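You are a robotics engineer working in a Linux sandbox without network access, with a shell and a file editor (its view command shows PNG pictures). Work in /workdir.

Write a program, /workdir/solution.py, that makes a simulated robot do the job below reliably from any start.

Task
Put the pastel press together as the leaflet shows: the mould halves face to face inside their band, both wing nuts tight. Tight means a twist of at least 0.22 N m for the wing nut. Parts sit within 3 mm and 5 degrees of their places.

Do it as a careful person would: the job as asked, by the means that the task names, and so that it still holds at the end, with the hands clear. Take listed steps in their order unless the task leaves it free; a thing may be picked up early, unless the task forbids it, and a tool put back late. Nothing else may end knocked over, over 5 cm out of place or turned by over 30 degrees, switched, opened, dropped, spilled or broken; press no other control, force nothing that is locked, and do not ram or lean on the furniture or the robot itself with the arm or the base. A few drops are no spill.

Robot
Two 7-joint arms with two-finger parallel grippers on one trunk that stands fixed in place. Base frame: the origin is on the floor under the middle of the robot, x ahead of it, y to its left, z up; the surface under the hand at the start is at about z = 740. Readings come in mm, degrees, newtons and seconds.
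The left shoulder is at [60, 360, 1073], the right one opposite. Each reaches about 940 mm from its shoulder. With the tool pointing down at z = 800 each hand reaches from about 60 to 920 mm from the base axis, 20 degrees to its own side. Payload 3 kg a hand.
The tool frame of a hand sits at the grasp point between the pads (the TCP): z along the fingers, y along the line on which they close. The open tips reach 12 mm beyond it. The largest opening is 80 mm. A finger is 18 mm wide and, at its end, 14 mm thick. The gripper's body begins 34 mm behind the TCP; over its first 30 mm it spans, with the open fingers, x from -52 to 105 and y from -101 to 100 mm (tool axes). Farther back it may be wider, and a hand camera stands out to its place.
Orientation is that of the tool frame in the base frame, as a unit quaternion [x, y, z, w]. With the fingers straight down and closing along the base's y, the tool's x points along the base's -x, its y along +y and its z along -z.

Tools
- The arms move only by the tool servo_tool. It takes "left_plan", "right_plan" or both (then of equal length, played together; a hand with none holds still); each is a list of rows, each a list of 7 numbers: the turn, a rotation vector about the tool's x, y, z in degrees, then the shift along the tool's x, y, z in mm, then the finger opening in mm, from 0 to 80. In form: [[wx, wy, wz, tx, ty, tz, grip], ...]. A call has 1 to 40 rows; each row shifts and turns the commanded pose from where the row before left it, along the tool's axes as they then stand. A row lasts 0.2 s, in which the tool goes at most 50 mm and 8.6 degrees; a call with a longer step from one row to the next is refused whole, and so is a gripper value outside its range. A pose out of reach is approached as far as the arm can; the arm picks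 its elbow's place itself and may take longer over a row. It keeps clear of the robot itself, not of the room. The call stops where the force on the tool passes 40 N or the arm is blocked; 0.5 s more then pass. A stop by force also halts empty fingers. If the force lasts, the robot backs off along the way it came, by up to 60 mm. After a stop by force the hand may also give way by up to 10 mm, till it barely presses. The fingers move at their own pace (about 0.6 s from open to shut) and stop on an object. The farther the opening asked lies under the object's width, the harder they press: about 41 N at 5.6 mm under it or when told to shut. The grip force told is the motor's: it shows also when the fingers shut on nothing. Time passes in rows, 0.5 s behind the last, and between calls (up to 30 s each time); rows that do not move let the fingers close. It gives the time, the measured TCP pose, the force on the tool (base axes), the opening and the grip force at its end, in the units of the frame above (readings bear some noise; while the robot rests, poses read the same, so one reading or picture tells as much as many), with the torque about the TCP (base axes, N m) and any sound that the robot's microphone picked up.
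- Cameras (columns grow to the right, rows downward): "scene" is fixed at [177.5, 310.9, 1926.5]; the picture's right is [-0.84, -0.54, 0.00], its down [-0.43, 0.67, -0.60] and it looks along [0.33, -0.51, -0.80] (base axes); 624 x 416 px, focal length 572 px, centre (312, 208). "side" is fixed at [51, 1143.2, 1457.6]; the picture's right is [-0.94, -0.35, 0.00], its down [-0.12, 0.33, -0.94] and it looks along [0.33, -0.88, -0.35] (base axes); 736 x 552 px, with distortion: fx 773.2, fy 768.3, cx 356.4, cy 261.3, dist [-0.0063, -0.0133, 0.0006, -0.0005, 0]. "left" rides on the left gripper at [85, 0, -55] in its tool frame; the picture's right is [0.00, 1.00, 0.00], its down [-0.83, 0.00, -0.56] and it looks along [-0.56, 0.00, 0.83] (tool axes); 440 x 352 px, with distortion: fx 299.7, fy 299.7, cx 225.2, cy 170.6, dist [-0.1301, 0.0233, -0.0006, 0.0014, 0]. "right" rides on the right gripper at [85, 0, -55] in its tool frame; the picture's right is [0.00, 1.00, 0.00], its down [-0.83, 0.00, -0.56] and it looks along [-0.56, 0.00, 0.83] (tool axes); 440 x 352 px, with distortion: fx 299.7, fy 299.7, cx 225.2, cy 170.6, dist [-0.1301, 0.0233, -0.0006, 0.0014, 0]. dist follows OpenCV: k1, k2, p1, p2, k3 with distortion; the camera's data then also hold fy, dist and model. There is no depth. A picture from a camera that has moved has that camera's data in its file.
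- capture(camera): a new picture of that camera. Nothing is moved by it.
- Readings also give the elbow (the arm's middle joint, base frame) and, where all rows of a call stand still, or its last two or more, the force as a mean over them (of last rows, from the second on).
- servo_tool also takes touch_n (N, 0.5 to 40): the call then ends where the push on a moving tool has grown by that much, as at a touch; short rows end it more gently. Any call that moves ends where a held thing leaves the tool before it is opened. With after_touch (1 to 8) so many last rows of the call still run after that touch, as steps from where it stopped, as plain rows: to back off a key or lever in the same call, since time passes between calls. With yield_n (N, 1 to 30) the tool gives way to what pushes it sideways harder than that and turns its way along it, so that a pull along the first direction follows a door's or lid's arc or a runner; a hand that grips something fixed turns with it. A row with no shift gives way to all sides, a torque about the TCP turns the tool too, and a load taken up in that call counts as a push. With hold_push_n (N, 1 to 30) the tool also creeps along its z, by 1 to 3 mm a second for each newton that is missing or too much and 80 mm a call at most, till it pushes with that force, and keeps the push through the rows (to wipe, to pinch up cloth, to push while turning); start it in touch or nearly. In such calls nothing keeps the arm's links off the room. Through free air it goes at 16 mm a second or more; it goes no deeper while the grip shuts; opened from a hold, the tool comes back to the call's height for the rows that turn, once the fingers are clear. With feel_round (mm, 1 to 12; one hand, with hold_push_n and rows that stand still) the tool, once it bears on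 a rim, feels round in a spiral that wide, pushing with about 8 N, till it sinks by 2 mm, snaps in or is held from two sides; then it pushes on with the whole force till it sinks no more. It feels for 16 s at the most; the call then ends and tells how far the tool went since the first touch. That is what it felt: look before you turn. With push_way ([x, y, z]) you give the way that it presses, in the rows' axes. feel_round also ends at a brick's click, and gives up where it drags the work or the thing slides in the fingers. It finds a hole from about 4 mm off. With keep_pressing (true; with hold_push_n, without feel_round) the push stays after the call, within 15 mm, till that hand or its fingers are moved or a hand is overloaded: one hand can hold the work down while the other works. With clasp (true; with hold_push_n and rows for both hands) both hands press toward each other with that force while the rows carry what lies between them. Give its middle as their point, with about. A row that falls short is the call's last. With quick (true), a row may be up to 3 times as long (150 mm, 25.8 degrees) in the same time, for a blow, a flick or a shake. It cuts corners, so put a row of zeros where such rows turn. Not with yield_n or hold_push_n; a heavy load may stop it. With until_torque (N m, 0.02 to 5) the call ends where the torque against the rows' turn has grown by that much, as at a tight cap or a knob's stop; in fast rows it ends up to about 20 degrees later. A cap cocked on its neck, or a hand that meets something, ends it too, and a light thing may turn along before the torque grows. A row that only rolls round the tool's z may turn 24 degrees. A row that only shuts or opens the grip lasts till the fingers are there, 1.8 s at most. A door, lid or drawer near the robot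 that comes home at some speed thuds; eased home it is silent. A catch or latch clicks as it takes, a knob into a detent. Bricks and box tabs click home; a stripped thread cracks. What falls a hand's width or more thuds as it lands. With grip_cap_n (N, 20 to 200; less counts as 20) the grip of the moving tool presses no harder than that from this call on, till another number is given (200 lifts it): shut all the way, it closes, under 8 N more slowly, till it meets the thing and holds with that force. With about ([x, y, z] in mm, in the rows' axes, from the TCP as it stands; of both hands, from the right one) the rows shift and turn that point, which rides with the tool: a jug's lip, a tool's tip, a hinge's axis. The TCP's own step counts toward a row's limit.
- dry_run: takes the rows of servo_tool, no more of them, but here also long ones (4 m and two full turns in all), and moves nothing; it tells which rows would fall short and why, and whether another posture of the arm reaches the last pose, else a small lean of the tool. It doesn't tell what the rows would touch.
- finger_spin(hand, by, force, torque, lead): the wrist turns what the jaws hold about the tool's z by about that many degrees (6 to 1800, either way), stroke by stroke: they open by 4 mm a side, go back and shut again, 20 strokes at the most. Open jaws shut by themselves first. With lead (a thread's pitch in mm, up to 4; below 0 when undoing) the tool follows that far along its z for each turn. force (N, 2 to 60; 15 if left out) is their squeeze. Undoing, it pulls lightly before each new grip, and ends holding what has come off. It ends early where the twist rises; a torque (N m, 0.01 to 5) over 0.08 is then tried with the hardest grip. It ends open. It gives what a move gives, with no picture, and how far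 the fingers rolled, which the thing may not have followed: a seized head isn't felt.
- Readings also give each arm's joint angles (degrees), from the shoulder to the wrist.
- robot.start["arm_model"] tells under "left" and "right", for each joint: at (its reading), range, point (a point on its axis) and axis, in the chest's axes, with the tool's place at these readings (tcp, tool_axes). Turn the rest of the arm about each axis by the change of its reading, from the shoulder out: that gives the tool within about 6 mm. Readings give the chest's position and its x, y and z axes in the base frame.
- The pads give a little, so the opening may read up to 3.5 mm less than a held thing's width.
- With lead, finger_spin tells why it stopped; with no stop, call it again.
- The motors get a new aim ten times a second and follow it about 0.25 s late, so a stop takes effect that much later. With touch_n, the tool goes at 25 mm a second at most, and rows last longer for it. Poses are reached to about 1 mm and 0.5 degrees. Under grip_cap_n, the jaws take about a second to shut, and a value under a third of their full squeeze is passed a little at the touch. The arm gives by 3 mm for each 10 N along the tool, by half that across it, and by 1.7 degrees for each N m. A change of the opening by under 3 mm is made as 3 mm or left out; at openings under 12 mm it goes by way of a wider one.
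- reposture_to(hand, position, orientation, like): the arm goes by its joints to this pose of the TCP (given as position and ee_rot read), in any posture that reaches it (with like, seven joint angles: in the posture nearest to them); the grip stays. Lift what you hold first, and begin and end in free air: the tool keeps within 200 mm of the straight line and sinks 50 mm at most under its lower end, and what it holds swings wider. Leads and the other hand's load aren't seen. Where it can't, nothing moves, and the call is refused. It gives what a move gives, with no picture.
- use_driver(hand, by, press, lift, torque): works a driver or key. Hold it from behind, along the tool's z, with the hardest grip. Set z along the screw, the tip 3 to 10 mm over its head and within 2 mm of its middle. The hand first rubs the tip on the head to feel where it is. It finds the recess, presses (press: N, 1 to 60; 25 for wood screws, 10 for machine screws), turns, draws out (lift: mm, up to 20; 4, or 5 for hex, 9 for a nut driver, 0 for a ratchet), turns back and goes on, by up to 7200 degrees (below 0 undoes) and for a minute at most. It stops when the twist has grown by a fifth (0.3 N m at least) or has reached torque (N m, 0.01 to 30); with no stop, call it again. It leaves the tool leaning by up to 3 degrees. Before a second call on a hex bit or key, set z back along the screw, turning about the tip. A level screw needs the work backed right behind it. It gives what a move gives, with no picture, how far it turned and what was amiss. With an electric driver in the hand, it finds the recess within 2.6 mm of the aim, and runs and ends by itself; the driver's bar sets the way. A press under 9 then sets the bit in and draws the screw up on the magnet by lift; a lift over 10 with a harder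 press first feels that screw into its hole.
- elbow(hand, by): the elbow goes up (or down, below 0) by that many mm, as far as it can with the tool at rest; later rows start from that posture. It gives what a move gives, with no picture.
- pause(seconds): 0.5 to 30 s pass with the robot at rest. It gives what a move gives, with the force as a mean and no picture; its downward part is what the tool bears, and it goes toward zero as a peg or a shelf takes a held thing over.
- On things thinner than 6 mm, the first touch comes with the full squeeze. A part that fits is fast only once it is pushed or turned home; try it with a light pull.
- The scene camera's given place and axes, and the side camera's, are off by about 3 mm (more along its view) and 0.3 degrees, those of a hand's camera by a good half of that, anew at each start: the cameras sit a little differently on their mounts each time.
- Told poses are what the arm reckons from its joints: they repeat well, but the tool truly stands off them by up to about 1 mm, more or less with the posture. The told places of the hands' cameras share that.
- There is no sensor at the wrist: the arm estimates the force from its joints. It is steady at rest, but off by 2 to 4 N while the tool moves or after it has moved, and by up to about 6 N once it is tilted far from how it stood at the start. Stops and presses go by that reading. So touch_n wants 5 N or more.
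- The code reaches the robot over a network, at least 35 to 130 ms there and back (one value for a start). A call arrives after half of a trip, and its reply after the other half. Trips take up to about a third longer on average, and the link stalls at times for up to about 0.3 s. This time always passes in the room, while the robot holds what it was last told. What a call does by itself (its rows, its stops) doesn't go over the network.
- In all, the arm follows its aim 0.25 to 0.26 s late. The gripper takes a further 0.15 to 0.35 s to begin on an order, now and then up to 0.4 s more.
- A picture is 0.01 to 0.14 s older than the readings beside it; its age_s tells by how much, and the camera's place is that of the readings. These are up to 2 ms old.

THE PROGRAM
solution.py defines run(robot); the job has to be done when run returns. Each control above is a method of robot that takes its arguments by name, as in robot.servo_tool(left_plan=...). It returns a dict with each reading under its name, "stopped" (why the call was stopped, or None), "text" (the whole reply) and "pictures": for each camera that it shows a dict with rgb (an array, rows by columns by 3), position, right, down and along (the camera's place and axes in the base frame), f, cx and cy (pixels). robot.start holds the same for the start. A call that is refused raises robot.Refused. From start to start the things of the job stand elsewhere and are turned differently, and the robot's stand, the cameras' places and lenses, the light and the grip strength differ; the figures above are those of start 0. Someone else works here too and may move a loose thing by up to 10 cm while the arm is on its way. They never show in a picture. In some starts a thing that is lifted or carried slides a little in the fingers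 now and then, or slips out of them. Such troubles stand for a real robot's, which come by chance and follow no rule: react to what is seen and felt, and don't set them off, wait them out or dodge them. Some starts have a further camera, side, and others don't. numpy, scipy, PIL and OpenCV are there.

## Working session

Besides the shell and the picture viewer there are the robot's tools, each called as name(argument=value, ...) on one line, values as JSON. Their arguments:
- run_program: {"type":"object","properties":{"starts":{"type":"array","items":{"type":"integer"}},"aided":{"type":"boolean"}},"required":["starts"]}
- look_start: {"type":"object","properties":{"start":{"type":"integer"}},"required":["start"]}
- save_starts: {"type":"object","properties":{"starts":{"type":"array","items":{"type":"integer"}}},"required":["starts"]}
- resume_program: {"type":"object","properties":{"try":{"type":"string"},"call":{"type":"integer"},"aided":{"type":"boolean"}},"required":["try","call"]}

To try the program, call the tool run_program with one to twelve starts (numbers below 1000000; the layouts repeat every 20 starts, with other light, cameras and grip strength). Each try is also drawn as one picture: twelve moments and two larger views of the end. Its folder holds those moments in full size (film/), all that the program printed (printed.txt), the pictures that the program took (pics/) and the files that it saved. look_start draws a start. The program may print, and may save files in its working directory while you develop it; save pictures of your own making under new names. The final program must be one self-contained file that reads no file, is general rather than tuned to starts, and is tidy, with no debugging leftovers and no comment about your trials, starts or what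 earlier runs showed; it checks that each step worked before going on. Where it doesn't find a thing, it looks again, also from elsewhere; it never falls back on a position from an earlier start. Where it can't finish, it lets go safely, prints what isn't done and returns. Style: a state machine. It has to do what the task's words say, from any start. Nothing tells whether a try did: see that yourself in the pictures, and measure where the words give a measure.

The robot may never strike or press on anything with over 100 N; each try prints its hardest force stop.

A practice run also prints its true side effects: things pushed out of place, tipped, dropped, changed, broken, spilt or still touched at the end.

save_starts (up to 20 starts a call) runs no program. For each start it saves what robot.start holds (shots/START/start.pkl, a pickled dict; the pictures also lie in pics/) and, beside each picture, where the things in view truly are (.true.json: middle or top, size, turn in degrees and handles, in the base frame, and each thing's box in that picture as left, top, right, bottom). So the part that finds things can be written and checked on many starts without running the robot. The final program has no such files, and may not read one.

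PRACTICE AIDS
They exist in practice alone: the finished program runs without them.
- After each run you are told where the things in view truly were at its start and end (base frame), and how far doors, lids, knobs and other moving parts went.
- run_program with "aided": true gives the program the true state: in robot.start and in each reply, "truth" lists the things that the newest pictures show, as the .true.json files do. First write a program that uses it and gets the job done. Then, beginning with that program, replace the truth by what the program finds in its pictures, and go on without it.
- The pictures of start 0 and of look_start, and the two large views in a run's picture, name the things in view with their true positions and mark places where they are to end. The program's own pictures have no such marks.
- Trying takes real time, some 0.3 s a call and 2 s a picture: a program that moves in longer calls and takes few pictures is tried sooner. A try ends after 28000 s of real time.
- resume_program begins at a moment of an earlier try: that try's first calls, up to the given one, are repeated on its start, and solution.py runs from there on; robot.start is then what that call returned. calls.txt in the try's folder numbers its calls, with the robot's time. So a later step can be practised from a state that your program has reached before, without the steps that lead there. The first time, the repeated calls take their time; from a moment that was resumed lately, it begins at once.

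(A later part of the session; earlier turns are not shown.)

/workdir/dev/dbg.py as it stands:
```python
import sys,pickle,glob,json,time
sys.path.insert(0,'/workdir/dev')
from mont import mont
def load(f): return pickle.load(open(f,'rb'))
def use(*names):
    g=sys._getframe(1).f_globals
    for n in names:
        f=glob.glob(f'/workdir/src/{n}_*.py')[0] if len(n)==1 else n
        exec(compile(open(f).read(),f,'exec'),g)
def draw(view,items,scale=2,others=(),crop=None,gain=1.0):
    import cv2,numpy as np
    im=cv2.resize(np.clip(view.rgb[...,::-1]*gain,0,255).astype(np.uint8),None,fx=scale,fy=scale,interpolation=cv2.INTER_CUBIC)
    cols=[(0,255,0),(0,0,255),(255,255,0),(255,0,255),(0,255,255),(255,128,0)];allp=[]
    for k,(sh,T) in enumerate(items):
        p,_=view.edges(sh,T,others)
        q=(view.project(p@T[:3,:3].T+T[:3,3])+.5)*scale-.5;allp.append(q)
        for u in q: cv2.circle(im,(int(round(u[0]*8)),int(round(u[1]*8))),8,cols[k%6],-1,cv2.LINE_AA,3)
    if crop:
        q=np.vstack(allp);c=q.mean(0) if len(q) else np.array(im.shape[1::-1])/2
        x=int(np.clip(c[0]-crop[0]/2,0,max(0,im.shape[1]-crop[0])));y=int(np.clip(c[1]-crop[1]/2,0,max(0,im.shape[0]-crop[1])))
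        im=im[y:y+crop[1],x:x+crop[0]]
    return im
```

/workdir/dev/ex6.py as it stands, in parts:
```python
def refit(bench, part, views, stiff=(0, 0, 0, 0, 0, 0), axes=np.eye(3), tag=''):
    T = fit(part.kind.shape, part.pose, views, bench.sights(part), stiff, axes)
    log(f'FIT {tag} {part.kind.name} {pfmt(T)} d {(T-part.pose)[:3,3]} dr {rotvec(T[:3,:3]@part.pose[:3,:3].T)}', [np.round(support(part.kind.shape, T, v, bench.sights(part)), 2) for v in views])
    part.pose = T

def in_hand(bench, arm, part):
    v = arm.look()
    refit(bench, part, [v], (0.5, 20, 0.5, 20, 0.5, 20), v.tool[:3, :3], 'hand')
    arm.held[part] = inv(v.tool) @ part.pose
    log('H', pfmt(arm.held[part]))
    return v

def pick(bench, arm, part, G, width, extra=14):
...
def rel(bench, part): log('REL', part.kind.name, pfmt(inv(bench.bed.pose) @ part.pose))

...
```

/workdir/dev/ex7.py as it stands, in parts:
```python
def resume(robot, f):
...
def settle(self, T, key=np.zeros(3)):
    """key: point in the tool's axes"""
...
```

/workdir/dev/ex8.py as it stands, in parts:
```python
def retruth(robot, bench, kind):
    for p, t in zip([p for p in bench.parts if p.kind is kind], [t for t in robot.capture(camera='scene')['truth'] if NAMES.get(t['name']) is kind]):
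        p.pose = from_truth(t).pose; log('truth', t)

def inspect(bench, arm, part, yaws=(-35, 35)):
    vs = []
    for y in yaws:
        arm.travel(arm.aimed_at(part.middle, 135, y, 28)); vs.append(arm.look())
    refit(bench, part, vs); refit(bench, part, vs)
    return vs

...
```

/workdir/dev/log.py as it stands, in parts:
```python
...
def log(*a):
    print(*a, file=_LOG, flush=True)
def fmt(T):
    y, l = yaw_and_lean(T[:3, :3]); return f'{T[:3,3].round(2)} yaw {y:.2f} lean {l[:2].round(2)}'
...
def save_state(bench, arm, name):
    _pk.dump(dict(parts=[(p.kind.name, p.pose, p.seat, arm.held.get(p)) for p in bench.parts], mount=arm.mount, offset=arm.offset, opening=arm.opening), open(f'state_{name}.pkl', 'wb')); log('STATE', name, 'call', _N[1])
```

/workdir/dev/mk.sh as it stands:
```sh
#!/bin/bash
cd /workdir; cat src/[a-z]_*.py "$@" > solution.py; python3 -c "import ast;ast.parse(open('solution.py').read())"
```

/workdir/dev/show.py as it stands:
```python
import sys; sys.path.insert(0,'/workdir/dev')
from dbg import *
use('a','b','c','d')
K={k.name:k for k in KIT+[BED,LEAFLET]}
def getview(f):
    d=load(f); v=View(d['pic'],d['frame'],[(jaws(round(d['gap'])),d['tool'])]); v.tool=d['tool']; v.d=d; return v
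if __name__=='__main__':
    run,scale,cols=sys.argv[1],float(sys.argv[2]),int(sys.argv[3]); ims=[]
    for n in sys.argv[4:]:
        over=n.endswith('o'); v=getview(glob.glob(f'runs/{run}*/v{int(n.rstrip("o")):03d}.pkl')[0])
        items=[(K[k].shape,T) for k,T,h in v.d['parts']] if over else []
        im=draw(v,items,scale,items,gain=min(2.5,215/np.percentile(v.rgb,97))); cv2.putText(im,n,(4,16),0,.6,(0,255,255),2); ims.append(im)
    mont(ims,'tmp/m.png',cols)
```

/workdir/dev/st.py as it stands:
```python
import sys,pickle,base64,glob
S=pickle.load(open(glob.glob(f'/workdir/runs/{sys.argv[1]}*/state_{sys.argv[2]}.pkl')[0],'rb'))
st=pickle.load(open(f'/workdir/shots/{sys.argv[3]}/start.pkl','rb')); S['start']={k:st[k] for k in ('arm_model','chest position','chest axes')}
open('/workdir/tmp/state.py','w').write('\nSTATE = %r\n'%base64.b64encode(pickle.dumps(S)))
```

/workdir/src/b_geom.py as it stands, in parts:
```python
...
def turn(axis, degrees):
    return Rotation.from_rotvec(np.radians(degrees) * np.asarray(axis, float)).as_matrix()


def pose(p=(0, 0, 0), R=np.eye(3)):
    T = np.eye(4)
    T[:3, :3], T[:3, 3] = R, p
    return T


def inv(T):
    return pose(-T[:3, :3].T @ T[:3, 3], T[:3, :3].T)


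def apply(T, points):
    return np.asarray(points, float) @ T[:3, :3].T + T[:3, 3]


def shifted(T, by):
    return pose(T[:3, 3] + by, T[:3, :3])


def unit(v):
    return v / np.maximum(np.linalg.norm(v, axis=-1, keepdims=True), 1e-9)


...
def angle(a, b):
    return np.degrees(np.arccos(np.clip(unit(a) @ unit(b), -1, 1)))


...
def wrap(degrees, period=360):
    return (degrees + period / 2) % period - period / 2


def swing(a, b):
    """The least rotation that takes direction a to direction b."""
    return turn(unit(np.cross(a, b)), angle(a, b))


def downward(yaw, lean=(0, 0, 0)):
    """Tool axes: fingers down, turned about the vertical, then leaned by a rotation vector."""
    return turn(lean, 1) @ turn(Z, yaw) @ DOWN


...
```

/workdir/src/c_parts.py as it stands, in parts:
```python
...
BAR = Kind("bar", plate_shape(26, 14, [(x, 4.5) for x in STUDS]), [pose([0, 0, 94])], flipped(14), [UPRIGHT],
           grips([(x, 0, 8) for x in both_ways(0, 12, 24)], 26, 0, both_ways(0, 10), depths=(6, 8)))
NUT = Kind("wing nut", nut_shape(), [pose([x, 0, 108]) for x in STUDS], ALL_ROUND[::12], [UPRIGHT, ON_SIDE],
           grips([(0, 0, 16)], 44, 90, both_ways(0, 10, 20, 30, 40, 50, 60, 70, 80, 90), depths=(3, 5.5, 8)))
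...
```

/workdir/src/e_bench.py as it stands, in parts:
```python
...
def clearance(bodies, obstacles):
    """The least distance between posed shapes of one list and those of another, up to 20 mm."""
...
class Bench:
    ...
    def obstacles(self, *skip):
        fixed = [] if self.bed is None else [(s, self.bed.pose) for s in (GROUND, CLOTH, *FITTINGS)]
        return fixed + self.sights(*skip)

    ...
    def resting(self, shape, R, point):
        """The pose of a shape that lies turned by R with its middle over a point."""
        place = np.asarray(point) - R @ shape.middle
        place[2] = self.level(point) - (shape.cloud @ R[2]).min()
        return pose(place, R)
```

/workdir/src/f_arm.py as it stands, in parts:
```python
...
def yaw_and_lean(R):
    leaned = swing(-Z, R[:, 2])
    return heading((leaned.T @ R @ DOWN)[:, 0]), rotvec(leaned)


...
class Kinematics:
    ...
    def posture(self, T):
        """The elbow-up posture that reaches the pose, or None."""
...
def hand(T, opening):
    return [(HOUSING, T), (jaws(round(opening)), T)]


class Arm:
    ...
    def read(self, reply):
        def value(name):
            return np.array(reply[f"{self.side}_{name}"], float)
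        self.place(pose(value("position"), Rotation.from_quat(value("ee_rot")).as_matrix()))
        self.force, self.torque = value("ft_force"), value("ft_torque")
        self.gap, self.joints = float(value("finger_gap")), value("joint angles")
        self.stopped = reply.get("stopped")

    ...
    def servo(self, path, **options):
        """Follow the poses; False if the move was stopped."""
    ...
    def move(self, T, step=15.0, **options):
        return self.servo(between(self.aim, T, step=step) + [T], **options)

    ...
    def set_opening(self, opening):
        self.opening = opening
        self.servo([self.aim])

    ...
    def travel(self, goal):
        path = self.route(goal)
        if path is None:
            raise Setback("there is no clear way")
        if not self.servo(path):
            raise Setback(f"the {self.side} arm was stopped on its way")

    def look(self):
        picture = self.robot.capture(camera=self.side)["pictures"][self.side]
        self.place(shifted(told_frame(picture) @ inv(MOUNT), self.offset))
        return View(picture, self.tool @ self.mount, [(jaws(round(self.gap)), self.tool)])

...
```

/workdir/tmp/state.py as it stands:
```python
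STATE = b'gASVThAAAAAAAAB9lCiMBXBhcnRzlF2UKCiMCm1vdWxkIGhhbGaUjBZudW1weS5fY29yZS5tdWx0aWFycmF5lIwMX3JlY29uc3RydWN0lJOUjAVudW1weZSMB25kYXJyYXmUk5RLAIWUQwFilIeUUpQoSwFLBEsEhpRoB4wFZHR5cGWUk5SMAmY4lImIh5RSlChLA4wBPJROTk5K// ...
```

View /workdir/tmp/m.png

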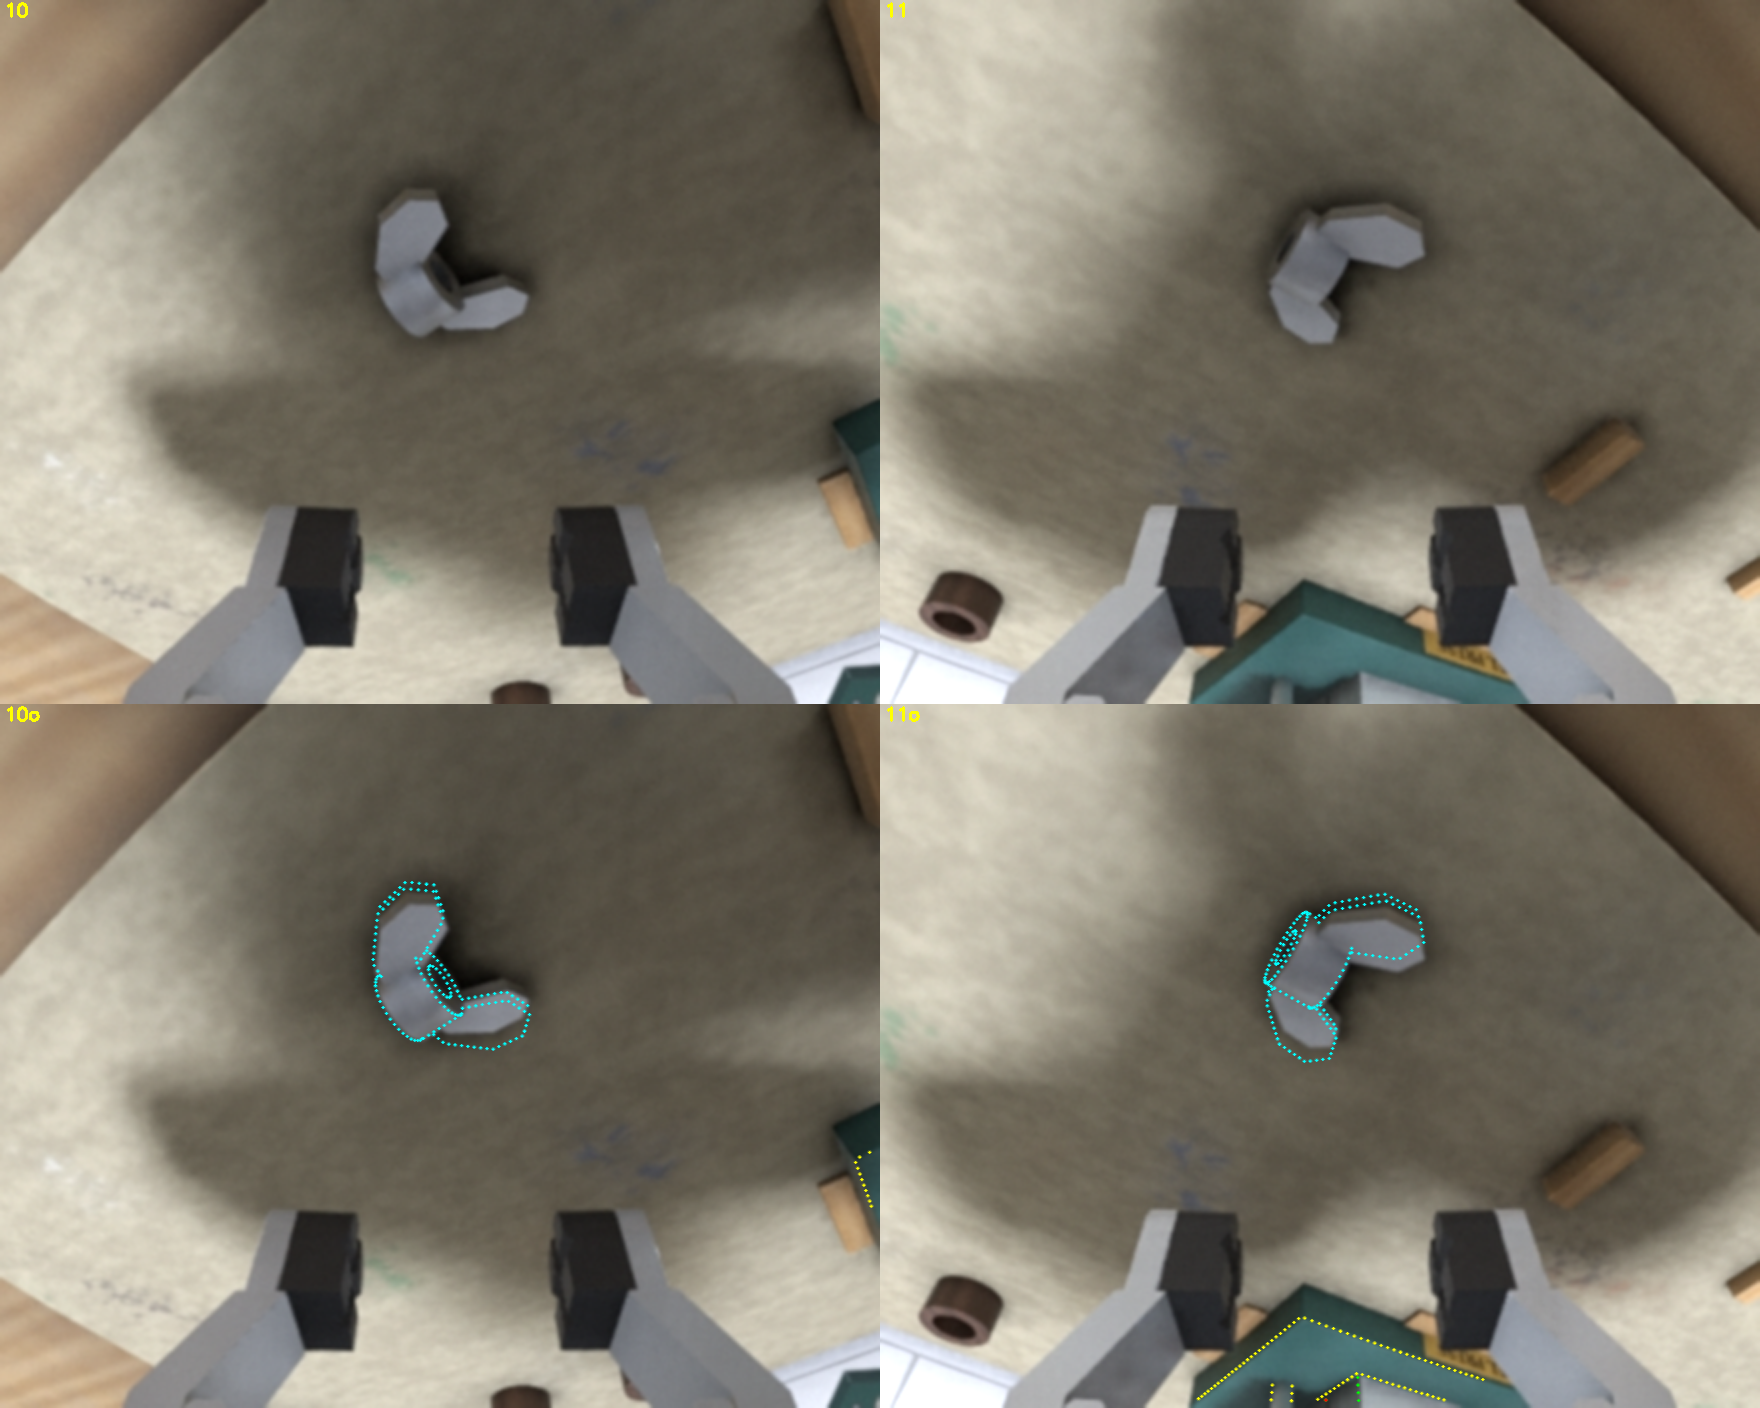

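```bash
cd /workdir; cat > dev/ex9.py <<'EOF'


def upright(bench, arm, part, t=40, rest=18):
    a = unit(part.pose[:3, 2] * [1, 1, 0])
    side = np.cross(Z, a)
    z = -np.sin(np.radians(t)) * a - np.cos(np.radians(t)) * Z
    x = np.cross(side, z)
    if x[2] < 0: x, side = -x, -side
    R = np.stack([x, side, z], 1)
    p = apply(part.pose, [0, 0, 16]); p[2] = 751 + 16
    P = pose(p, R)
    log('P', fmt(P), arm.kin.posture(P), clearance(hand(P, 56), bench.obstacles(part)))
    arm.opening = 56
    arm.travel(P @ pose([0, 0, -40])); v = arm.look(); refit(bench, part, [v], (0, 0, 5, 1, 1, 0))
    p = apply(part.pose, [0, 0, 16]); p[2] = 751 + 16; P = pose(p, R)
    arm.move(shifted(P, 12 * Z)); arm.move(shifted(P, -4 * Z), 2, touch_n=6)
    arm.move(shifted(arm.tool, 0.7 * Z)); arm.look()
    arm.set_opening(0); arm.held[part] = inv(arm.tool) @ part.pose
    arm.look()
    arm.move(shifted(arm.aim, 35 * Z), 10)
    v = arm.look(); refit(bench, part, [v]); arm.held[part] = inv(v.tool) @ part.pose
    up = part.pose[:3, 2]
    R = turn(unit(np.cross(up, Z)), angle(up, Z) - rest) @ part.pose[:3, :3]
    Q = bench.resting(part.kind.shape, R, part.middle)
    goal = Q @ inv(arm.held[part])
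    log('Q', fmt(goal), arm.kin.posture(goal), clearance(hand(goal, 56), bench.obstacles(part)))
    arm.travel(shifted(goal, 15 * Z)); in_hand(bench, arm, part)
    arm.move(shifted(goal, -3 * Z), 2, touch_n=5); arm.look()
    arm.move(shifted(arm.tool, 0.7 * Z))
    arm.set_opening(56); arm.held = {}; arm.look()
    arm.move(arm.aim @ pose([0, 0, -45]))
    part.pose = bench.resting(part.kind.shape, swing(part.pose[:3, 2], Z) @ part.pose[:3, :3], part.middle)
    v = arm.look(); refit(bench, part, [v], (0, 0, 5, 20, 20, 0))

def run(robot):
    robot, bench, arm = resume(robot, STATE)
    def of(kind): return [p for p in bench.parts if p.kind is kind]
    of(BAR)[0].pose = bench.bed.pose @ BAR.seats[0]
    retruth(robot, bench, NUT)
    for part in of(NUT):
        vs = inspect(bench, arm, part); refit(bench, part, vs)
        upright(bench, arm, part)
        inspect(bench, arm, part)
    save_state(bench, arm, 'up')
EOF
python3 dev/st.py 012 bar 0; dev/mk.sh dev/log.py dev/ex6.py dev/ex7.py dev/ex8.py dev/ex9.py tmp/state.py; sed -n '205,209p' runs/012_start0/calls.txt | cut -c1-150
```

```text
205 343.6 s servo_tool
206 345.4 s servo_tool
207 345.5 s capture
208 345.8 s capture
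209 350.4 s servo_tool
```

resume_program(try="012_start0", call=207, aided=true)

```text
start 0: the program crashed; ended at 394 s after 33 calls; force stops 0; side effects: none; picture: runs/013_start0/film.png
truly, at the start (base frame, mm): mould half middle [743.0, -75.0, 781.0], turned 90.0 degrees; mould half middle [715.0, 11.0, 781.0], turned -16.0 degrees; steel mould band middle [564.0, -45.0, 760.0], turned 175.0 degrees; red plunger guide middle [588.0, -300.0, 764.0], turned -90.0 degrees; beech plunger middle [643.0, -353.0, 776.0], turned -161.0 degrees; beech plunger middle [617.0, -661.0, 776.0], turned 65.0 degrees; beech plunger middle [615.0, -560.0, 776.0], turned 37.0 degrees; black press bar middle [683.0, -555.0, 758.0], turned -90.0 degrees; wing nut middle [575.0, -453.0, 760.0], turned -179.0 degrees; wing nut middle [737.0, -664.0, 760.0], turned 19.0 degrees; press board middle [673.0, -300.0, 752.0], turned -90.0 degrees; press bed middle [733.0, -300.0, 812.0], turned -90.0 degrees
truly, at the end (base frame, mm): mould half middle [721.0, -300.0, 789.0], turned 90.0 degrees; steel mould band middle [733.0, -300.0, 794.0], turned -90.0 degrees; red plunger guide middle [732.0, -299.0, 824.0], turned -90.0 degrees; black press bar middle [733.0, -300.0, 852.0], turned -90.0 degrees; wing nut middle [568.0, -475.0, 762.0], turned -122.0 degrees; wing nut middle [739.0, -663.0, 760.0], turned 19.0 degrees; press leaflet middle [941.0, -500.0, 873.0], turned -90.0 degrees; press bed middle [732.0, -300.0, 812.0], turned -90.0 degrees; packing board middle [653.0, -578.0, 484.0], turned 0.0 degrees; press board middle [673.0, -300.0, 752.0], turned -90.0 degrees
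Traceback (most recent call last):
  File "solution.py", line 1087, in run
    upright(bench, arm, part)
    ~~~~~~~^^^^^^^^^^^^^^^^^^
  File "solution.py", line 1059, in upright
    arm.travel(P @ pose([0, 0, -40])); v = arm.look(); refit(bench, part, [v], (0, 0, 5, 1, 1, 0))
    ~~~~~~~~~~^^^^^^^^^^^^^^^^^^^^^^^
  File "solution.py", line 752, in travel
    raise Setback("there is no clear way")
<run_path>.Setback: there is no clear way
```

```bash
cd /workdir; dev/lg.sh 013 230; python3 dev/show.py 013 1.3 3 3 4 5 6 7 8 9 10 11
```

```text
truth {'name': 'wing nut', 'centre': [578.0, -453.0, 760.0], 'size': [44.0, 18.0, 23.0], 'yaw': -179.0, 'tilt': 90, 'foot_top_z': [744.0, 775.0]}
truth {'name': 'wing nut', 'centre': [739.0, -663.0, 760.0], 'size': [44.0, 18.0, 23.0], 'yaw': 19.0, 'tilt': 90, 'foot_top_z': [744.0, 775.0]}
 [3] r n19 -> [596.8 -464.9 823.3] yaw -35.38 lean [-0.29 -0.15] F [0.3 0.8 -0.2] Tq [0.03 0.26 -0.13] gap 33.8 
 [5] r n15 -> [596. -439.1 822.7] yaw 34.91 lean [-0.18 0.18] F [2.8 0.4 0. ] Tq [-0.01 0.38 -0.14] gap 33.8 
FIT wing nut [578.48 -464.18 760.12] rv [-4.05 -123.84 -124.1 ] d [0.28 0.45 0.12] dr [0.07 5.15 0.41] [([0.51, 167. ]), ([0.41, 168. ])]
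FIT wing nut [578.29 -464.12 760.29] rv [-16.21 -117.52 -117.19] d [-0.19 0.06 0.17] dr [-0.42 12.08 0.15] [([0.82, 162. ]), ([0.7, 163. ])]
FIT wing nut [578.3 -464.12 760.3 ] rv [-16.2 -117.51 -117.16] d [0.01 0. 0. ] dr [-0.01 0.02 0.03] [([0.82, 162. ]), ([0.7, 163. ])]
P [577.87 -448.13 767. ] yaw 91.55 lean [-39.99 -1.08] [23.47 35.68 -25.27 125.95 -52.22 33.06 -41.73] 0.593063582064616
 [7] r n18 -> [577. -422.1 797.3] yaw 91.30 lean [-40.3 -0.87] F [0.6 0.3 -2.2] Tq [-0.15 0.02 -0.21] gap 55.9 
FIT wing nut [578.5 -464.36 760.17] rv [-16.12 -117.62 -116.95] d [0.2 -0.24 -0.13] dr [-0.14 0.02 0.12] [([0.74, 169. ])]
 [9] r n4 -> [577.5 -448.3 778.6] yaw 91.30 lean [-40.3 -0.87] F [2.5 3. -1.2] Tq [-0.34 0.23 -0.31] gap 55.9 
 [10] r n9 {'touch_n': 6} -> [578.2 -447.7 766.4] yaw 91.38 lean [-40.26 -1.06] F [1. 1.2 0.2] Tq [-0.17 0.13 -0.21] gap 55.9 ["stopped in row 8 touch
 [11] r n2 -> [578.2 -447.8 766.4] yaw 91.30 lean [-40.3 -0.87] F [0.9 1.2 0.3] Tq [-0.15 0.13 -0.21] gap 55.9 
 [13] r n1 -> [578.2 -448.3 767.5] yaw 91.21 lean [-40.11 -1. ] F [0.3 0.5 1.3] Tq [-0.31 0.04 -0.22] gap 40.6 
 [15] r n5 -> [577.8 -447.4 782.8] yaw 91.12 lean [-40.01 -1.05] F [2.2 0.2 -2.9] Tq [-0.24 0.18 -0.33] gap 20.3 ['stopped in row 2 (right hand): the held thing left the tool; the commanded pose is now the measured one']
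FIT wing nut [577.55 -462.7 772.78] rv [-22.15 -106.44 -119.06] d [-0.7 1. -2.79] dr [6.32 7.39 -0.46] [([0.24, 107. ])]
Q [578.05 -457.72 772.05] yaw 90.91 lean [25.46 -0.17] [-29.69 32.54 14.06 123.59 29.37 36.01 -133.77] 5.538796522244848
 [17] r n14 -> [578.6 -457.6 786.8] yaw 91.00 lean [25.68 -0.27] F [3. 3.6 0.3] Tq [-0.04 0.52 0.08] gap 0.0 
FIT hand wing nut [577.63 -454.87 769.5 ] rv [-4.57 -23.08 -153.13] d [-0.01 0.24 -0.03] dr [0.7 0.02 0.01] [([0.16, 85. ])]
H [4.79 0.77 17.57] rv [-125.81 -81.07 49.68]
 [19] r n10 {'touch_n': 5} -> [578.5 -457.5 785.8] yaw 91.00 lean [25.68 -0.27] F [3.6 2.7 1.4] Tq [0.03 0.47 0.16] gap 0.0 ["stopped in row 4 touch
 [21] r n2 -> [577.5 -458.6 786.3] yaw 91.00 lean [25.68 -0.27] F [3.1 2.1 -0.7] Tq [0.04 0.51 0.15] gap 0.0 
 [22] r n1 -> [577.5 -458.6 786.2] yaw 91.08 lean [25.66 -0.25] F [3.1 2. -1. ] Tq [0.03 0.51 0.15] gap 56.4 
 [24] r n4 -> [577.4 -477.5 827.1] yaw 91.08 lean [25.66 -0.25] F [3.7 0.8 -2.1] Tq [0.17 0.56 0.11] gap 56.4 
FIT wing nut [577.36 -452.11 751.51] rv [0.01 0.01 -148.24] d [0.54 -0.22 0.06] dr [0.01 -0.01 6.42] [([0.11, 159. ])]
 [26] r n26 -> [596.9 -464.4 826. ] yaw -35.17 lean [-0.29 0.21] F [1.1 0.3 -2.6] Tq [0.1 0.22 -0.08] gap 56.4 
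 [28] r n15 -> [595.9 -438.5 826. ] yaw 34.80 lean [0.01 0.36] F [1.1 2. -0.1] Tq [-0.21 0.24 -0.12] gap 56.4 
FIT wing nut [577.74 -451.54 751.1 ] rv [0.6 4.51 -149.39] d [0.39 0.57 -0.42] dr [3.32 0.49 -1.2 ] [([0.1, 173. ]), ([0.11, 186. ])]
FIT wing nut [578.91 -451.05 749.82] rv [2.15 6.79 -150.32] d [1.17 0.49 -1.28] dr [1.9 -0.63 -1.05] [([0.11, 173. ]), ([0.14, 183. ])]
 [30] r n17 -> [757.7 -675.6 822.5] yaw -35.02 lean [-0.44 0.14] F [1.6 1.2 0.1] Tq [-0.04 0.32 -0.1 ] gap 56.4 
 [32] r n15 -> [757. -650. 823.1] yaw 35.02 lean [-0.07 0.22] F [1.4 2.3 -0.8] Tq [-0.11 0.23 -0.13] gap 56.4 
FIT wing nut [735.71 -651.87 759.93] rv [88.04 19.85 9.39] d [0.49 0.13 -0.07] dr [-2.06 6.4 -0.3 ] [([0.51, 163. ]), ([0.41, 163. ])]
FIT wing nut [735.75 -651.86 759.96] rv [85.54 28.07 1.65] d [0.04 0.01 0.03] dr [-3.47 9.81 0.53] [([0.79, 163. ]), ([0.73, 160. ])]
FIT wing nut [735.75 -651.86 759.96] rv [85.53 28.07 1.64] d [-0. -0. 0.] dr [-0. 0. 0.] [([0.79, 163. ]), ([0.73, 160. ])]
P [741.02 -666.97 767. ] yaw -70.78 lean [37.77 13.17] None 0.5135330286368216
```

View /workdir/tmp/m.png

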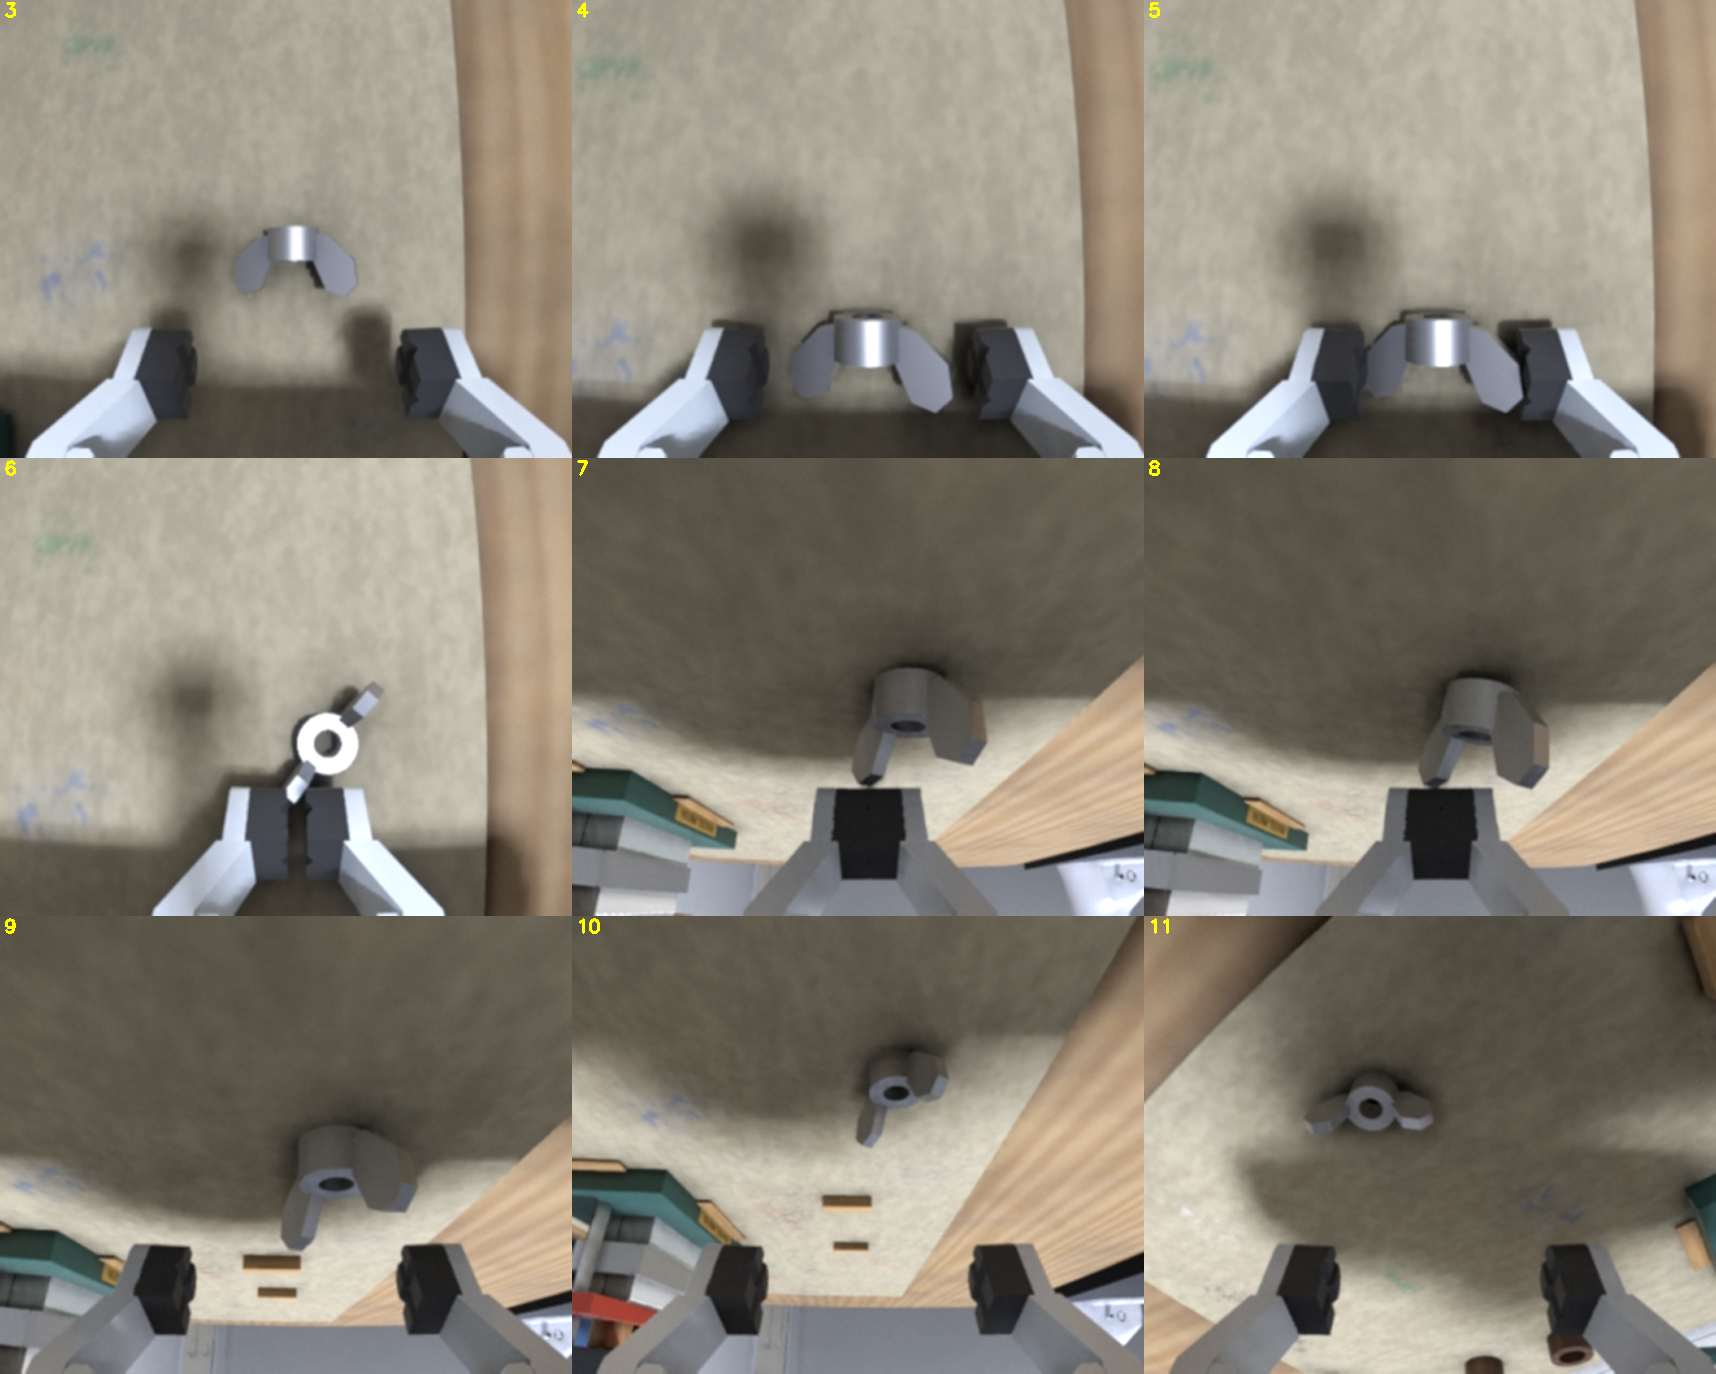

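```bash
cd /workdir; cat > dev/ex10.py <<'EOF'


def roll(arm, degrees, sink=0, step=18, **o):
    n = int(np.ceil(abs(degrees) / step))
    return arm.servo([arm.aim @ pose([0, 0, sink * k / n], turn(Z, degrees * k / n)) for k in range(1, n + 1)], **o)

def run(robot):
    robot, bench, arm = resume(robot, STATE)
    def of(kind): return [p for p in bench.parts if p.kind is kind]
    of(BAR)[0].pose = bench.bed.pose @ BAR.seats[0]
    retruth(robot, bench, NUT)
    part = of(NUT)[0]
    vs = inspect(bench, arm, part)
    G = pose([0, 0, 16], downward(90))
    if abs(wrap(yaw_and_lean((part.pose @ G)[:3, :3])[0] - 30)) > 90: G = G @ pose(R=turn(Z, 180))
    pick(bench, arm, part, G, 44, 12)
    def goal(h): 
        H = arm.held[part]
        R = swing((downward(110) @ H[:3, :3])[:, 2], Z) @ downward(110)
        return pose(apply(bench.bed.pose, [-70, 0, 122 + h]) - R @ H[:3, 3], R)
    arm.travel(goal(8))
    v = in_hand(bench, arm, part); refit(bench, bench.bed, [v], (2, 2, 20, 3000, 3000, 20))
    arm.move(goal(3)); settle(arm, goal(3), arm.held[part][:3, 3]); rel(bench, part)
    v = in_hand(bench, arm, part); rel(bench, part)
    save_state(bench, arm, 'over')
    arm.move(shifted(arm.aim, -12 * Z), 2, touch_n=6); rel(bench, part); arm.look()
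    for k in range(4):
        roll(arm, 180, 0.625, until_torque=0.3); rel(bench, part)
        arm.look(); log([t for t in robot.last['truth'] if 'nut' in t['name']])
        arm.set_opening(54); arm.look(); log([t for t in robot.last['truth'] if 'nut' in t['name']])
        roll(arm, -180, 0, 22.5)
        arm.set_opening(0)
    save_state(bench, arm, 'started')
    for k in range(1):
        r = robot.finger_spin(hand='right', by=720, lead=1.25, torque=0.3); log(r['text'])
        arm.read(r); arm.aim = arm.tool; arm.opening = arm.gap
        arm.look(); log([t for t in robot.last['truth'] if 'nut' in t['name']])
EOF
python3 - <<'EOF'
import pickle,base64,re
s=open('/workdir/tmp/state.py').read(); S=pickle.loads(base64.b64decode(eval(s.split('=',1)[1]))); S['opening']=56
open('/workdir/tmp/state.py','w').write('\nSTATE = %r\n'%base64.b64encode(pickle.dumps(S)))
EOF
dev/mk.sh dev/log.py dev/ex6.py dev/ex7.py dev/ex8.py dev/ex10.py tmp/state.py; tail -3 runs/013_start0/calls.txt
```

```text
238 390.6 s capture
239 394.2 s servo_tool
240 394.3 s capture
```

resume_program(try="013_start0", call=236, aided=true)

```text
start 0: the program ran to its end; ended at 501 s after 49 calls; force stops 0; side effects: none; picture: runs/014_start0/film.png
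truly, at the start (base frame, mm): mould half middle [743.0, -75.0, 781.0], turned 90.0 degrees; mould half middle [715.0, 11.0, 781.0], turned -16.0 degrees; steel mould band middle [564.0, -45.0, 760.0], turned 175.0 degrees; red plunger guide middle [588.0, -300.0, 764.0], turned -90.0 degrees; beech plunger middle [643.0, -353.0, 776.0], turned -161.0 degrees; beech plunger middle [617.0, -661.0, 776.0], turned 65.0 degrees; beech plunger middle [615.0, -560.0, 776.0], turned 37.0 degrees; black press bar middle [683.0, -555.0, 758.0], turned -90.0 degrees; wing nut middle [575.0, -453.0, 760.0], turned -179.0 degrees; wing nut middle [737.0, -664.0, 760.0], turned 19.0 degrees; press board middle [673.0, -300.0, 752.0], turned -90.0 degrees; press bed middle [733.0, -300.0, 812.0], turned -90.0 degrees
truly, at the end (base frame, mm): mould half middle [721.0, -300.0, 789.0], turned 90.0 degrees; steel mould band middle [732.0, -300.0, 794.0], turned -90.0 degrees; red plunger guide middle [732.0, -299.0, 824.0], turned -90.0 degrees; beech plunger middle [733.0, -268.0, 819.0], turned -84.0 degrees; beech plunger middle [733.0, -330.0, 819.0], turned -89.0 degrees; black press bar middle [733.0, -300.0, 852.0], turned -90.0 degrees; wing nut middle [732.0, -230.0, 873.0], turned 17.0 degrees; press bed middle [732.0, -300.0, 812.0], turned -90.0 degrees; press board middle [673.0, -300.0, 752.0], turned -90.0 degrees; blue painting t-shirt middle [953.0, -122.0, 784.0], its own corners (two of the hem, then the upper outer ends) [[1047.0, -114.0, 744.0], [943.0, -140.0, 742.0], [1034.0, 7.0, 752.0], [1022.0, -182.0, 741.0]], the middle of its top edge [843.0, -90.0, 745.0], 12% lying open; press leaflet middle [941.0, -500.0, 873.0], turned -90.0 degrees
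```

```bash
cd /workdir; dev/lg.sh 014 330 | sed "s/'size': \[44.0, 18.0, 23.0\], //g; s/'name': 'wing nut', //g" | tail -n +12; python3 dev/show.py 014 1.2 3 4o 5o 6o 7o 8 9 10 14 16
```

```text
FIT hand wing nut [567.17 -474.79 786.2 ] rv [0.69 -0.79 -121.7 ] d [0.3 -0.29 0.46] dr [-0.16 -0.3 -0.03] [([0.73, 152. ])]
H [-0.42 -0.09 15.54] rv [-127.16 127.08 -0.4 ]
 [14] r n33 -> [731.7 -227.9 896.8] yaw 109.95 lean [-0.26 -0.38] F [0. 1.3 0.5] Tq [-0.09 0.13 -0.03] gap 42.4 
FIT hand wing nut [731. -227.51 881.31] rv [-0.24 -0.32 19.87] d [-0.05 0.2 -0.18] dr [-0.3 -0.11 -0.01] [([0.78, 152. ])]
H [-0.62 -0.11 15.73] rv [127.32 -127.23 0.04]
FIT bed [732.62 -299.33 751.46] rv [0.01 -0.02 -89.59] d [-0.43 -0.62 -0. ] dr [0. -0. 0.14] [([0.7, 54. ])]
 [16] r n2 -> [730.8 -228.7 892.3] yaw 110.36 lean [-0.2 -0.28] F [1.4 1.2 -1.8] Tq [0. 0.16 -0.02] gap 42.4 
 miss [1.32 -1.18 -0. ] -0.36
 [17] r n2 -> [731.5 -229.7 892.2] yaw 109.79 lean [-0.2 -0.28] F [1.2 2.1 -2.1] Tq [-0.11 0.27 -0.18] gap 42.4 
 miss [0.61 -0.18 -0. ] 0.21
 [18] r n2 -> [732.4 -229.6 892.4] yaw 109.79 lean [-0.2 -0.28] F [0.2 0.8 0.8] Tq [0. 0.11 -0.07] gap 42.4 
 miss [-0.29 -0.28 -0. ] 0.21
 [19] r n2 -> [732.4 -229.6 892.2] yaw 110.36 lean [-0.2 -0.28] F [0.3 2. 0.5] Tq [-0.13 0.1 -0.05] gap 42.4 
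 miss [-0.28 -0.28 -0. ] -0.36
 [20] r n2 -> [731.6 -230.3 892.1] yaw 109.79 lean [-0.2 -0.28] F [0.6 2.6 -0.8] Tq [-0.13 0.21 -0.16] gap 42.4 
REL wing nut [-69.59 -0.51 124.92] rv [-0.02 -0.35 109.34]
FIT hand wing nut [731.12 -230.18 876.38] rv [-0.34 -0.35 19.85] d [-0.01 0.01 -0.04] dr [-0.1 -0.05 -0. ] [([0.77, 152. ])]
H [-0.64 -0.1 15.76] rv [127.28 -127.18 -0.1 ]
REL wing nut [-69.15 -0.97 124.93] rv [-0.01 -0.55 109.44]
STATE over call 21
 [22] r n7 {'touch_n': 6} -> [732.7 -230.4 882.7] yaw 109.79 lean [-0.23 -0.12] F [1.9 1. 2. ] Tq [-0.16 0.35 -0.11] gap 42.4 ["stopped in row 6 touch
REL wing nut [-69.49 0.53 115.48] rv [-0.21 -0.33 109.34]
 [24] r n10 {'until_torque': 0.3} -> [731.9 -228.1 882.2] yaw -69.64 lean [-0.13 -0.19] F [2.7 6.9 -1.8] Tq [0.03 0.27 -0.18] gap 42.4 
REL wing nut [-70.55 -0. 114.99] rv [0.14 0.05 -70.09]
[{'centre': [732.0, -230.0, 877.0], 'yaw': -160.0, 'tilt': 0, 'foot_top_z': [866.0, 889.0]}]
 [26] r n1 -> [732. -228.1 882.3] yaw -69.64 lean [-0.29 -0.22] F [1.7 0.4 -0.1] Tq [0.15 0.26 -0.14] gap 54.6 
[{'centre': [732.0, -230.0, 877.0], 'yaw': -160.0, 'tilt': 0, 'foot_top_z': [866.0, 889.0]}]
 [28] r n8 -> [731.8 -230.3 881.4] yaw 110.52 lean [-0.26 -0.38] F [-0.2 2.1 -0.2] Tq [-0.09 0.15 -0.07] gap 54.6 
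 [29] r n1 -> [732.6 -230.2 882.1] yaw 109.95 lean [-0.26 -0.38] F [5.4 3.7 -1.7] Tq [-0.06 0.3 -0.17] gap 42.4 
 [30] r n10 {'until_torque': 0.3} -> [731.9 -228.1 881.6] yaw -70.21 lean [-0.07 -0.09] F [-0.2 4.9 -1.4] Tq [-0.08 0.27 -0.09] gap 42.4 
REL wing nut [-70.57 -0.03 114.39] rv [0.02 0.06 -70.66]
[{'centre': [732.0, -230.0, 877.0], 'yaw': 19.0, 'tilt': 0, 'foot_top_z': [865.0, 888.0]}]
 [32] r n1 -> [732. -228.1 881.6] yaw -70.37 lean [-0.07 -0.09] F [-1. -0.5 -0.9] Tq [0.23 -0.05 -0.11] gap 54.6 
[{'centre': [732.0, -230.0, 877.0], 'yaw': 19.0, 'tilt': 0, 'foot_top_z': [865.0, 888.0]}]
 [34] r n8 -> [731.6 -229.7 880.8] yaw 110.36 lean [-0.16 -0.03] F [1.5 -0.1 -0.6] Tq [0.16 0.24 -0.19] gap 54.6 
 [35] r n1 -> [732.3 -229.9 880.6] yaw 110.11 lean [-0.16 -0.03] F [6.3 4.2 -2.2] Tq [-0.27 0.37 -0.23] gap 42.4 
 [36] r n10 {'until_torque': 0.3} -> [732. -228.6 880.1] yaw -70.21 lean [-0.07 -0.09] F [3.9 5.6 -0.3] Tq [0.01 0.3 -0.11] gap 42.4 
REL wing nut [-70.07 0.06 112.89] rv [0.02 0.06 -70.66]
[{'centre': [732.0, -230.0, 876.0], 'yaw': -161.0, 'tilt': 0, 'foot_top_z': [865.0, 888.0]}]
 [38] r n1 -> [732. -228.7 880.2] yaw -70.21 lean [-0.13 -0.19] F [2.5 3.6 -1.1] Tq [-0.26 0.43 -0.12] gap 54.3 
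[{'centre': [732.0, -230.0, 876.0], 'yaw': -161.0, 'tilt': 0, 'foot_top_z': [865.0, 888.0]}]
 [40] r n8 -> [732.1 -230.1 880.3] yaw 110.36 lean [-0.17 -0.44] F [0.9 1.8 -0.8] Tq [-0.08 0.11 -0.18] gap 54.3 
 [41] r n1 -> [732.4 -230.2 880.2] yaw 110.20 lean [-0.17 -0.44] F [3.7 2.7 -0.5] Tq [-0.04 0.21 -0.15] gap 42.4 
 [42] r n10 {'until_torque': 0.3} -> [731.9 -228.7 879.5] yaw -70.30 lean [-0.25 0.04] F [6.3 6.4 -0.6] Tq [-0.13 0.55 -0.1 ] gap 42.4 
REL wing nut [-69.92 -0.08 112.29] rv [0.02 -0.19 -70.75]
[{'centre': [732.0, -230.0, 875.0], 'yaw': 18.0, 'tilt': 0, 'foot_top_z': [864.0, 887.0]}]
 [44] r n1 -> [731.9 -228.7 879.5] yaw -70.72 lean [-0.19 0.13] F [1. 1.5 -0.5] Tq [-0.03 0.23 -0.07] gap 54.3 
[{'centre': [732.0, -230.0, 875.0], 'yaw': 18.0, 'tilt': 0, 'foot_top_z': [864.0, 887.0]}]
 [46] r n8 -> [731. -229.6 879. ] yaw 110.36 lean [-0.23 -0.54] F [1.2 2.1 -1.4] Tq [-0.07 0.26 -0.14] gap 54.3 
 [47] r n1 -> [732.4 -229.6 879.4] yaw 110.20 lean [-0.26 -0.38] F [3.9 1.9 0.1] Tq [-0.06 0.2 -0.15] gap 42.4 
STATE started call 47
clock: 500.9
left_position: [420.7, 299.9, 1030.5]
left_ee_rot: [-0.001, 1.0, 0.0, 0.0]
left_ft_force: [1.6, -0.1, 0.1]
left_mean force: [1.55, -0.03, 0.02]
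left_ft_torque: [0.05, 0.1, 0.08]
left_finger_gap: 80.1
left_grasp_force: 0.1
left_joint angles: [20.6, -30.2, -11.0, 154.4, -6.7, 55.6, 14.9]
left_elbow: [-18.1, 406.0, 1386.9]
right_position: [731.9, -229.0, 877.5]
right_ee_rot: [0.577, 0.817, -0.007, -0.001]
right_ft_force: [1.8, 1.4, -1.8]
right_mean force: [1.82, 1.58, -1.78]
right_ft_torque: [-0.04, 0.26, -0.15]
right_finger_gap: 64.7
right_grasp_force: 0.1
right_joint angles: [21.0, 37.5, -11.6, 94.2, 8.5, 49.8, 76.7]
right_elbow: [305.1, -283.1, 1274.0]
chest position: [-0.1, -0.0, 1073.0]
chest axes: [[1.0, 0.0, 0.0], [0.0, 1.0, 0.0], [0.0, 0.0, 1.0]]
fingers rolled: 720.0
strokes: 5
[{'centre': [732.0, -230.0, 873.0], 'yaw': 17.0, 'tilt': 0, 'foot_top_z': [861.0, 884.0]}]
```

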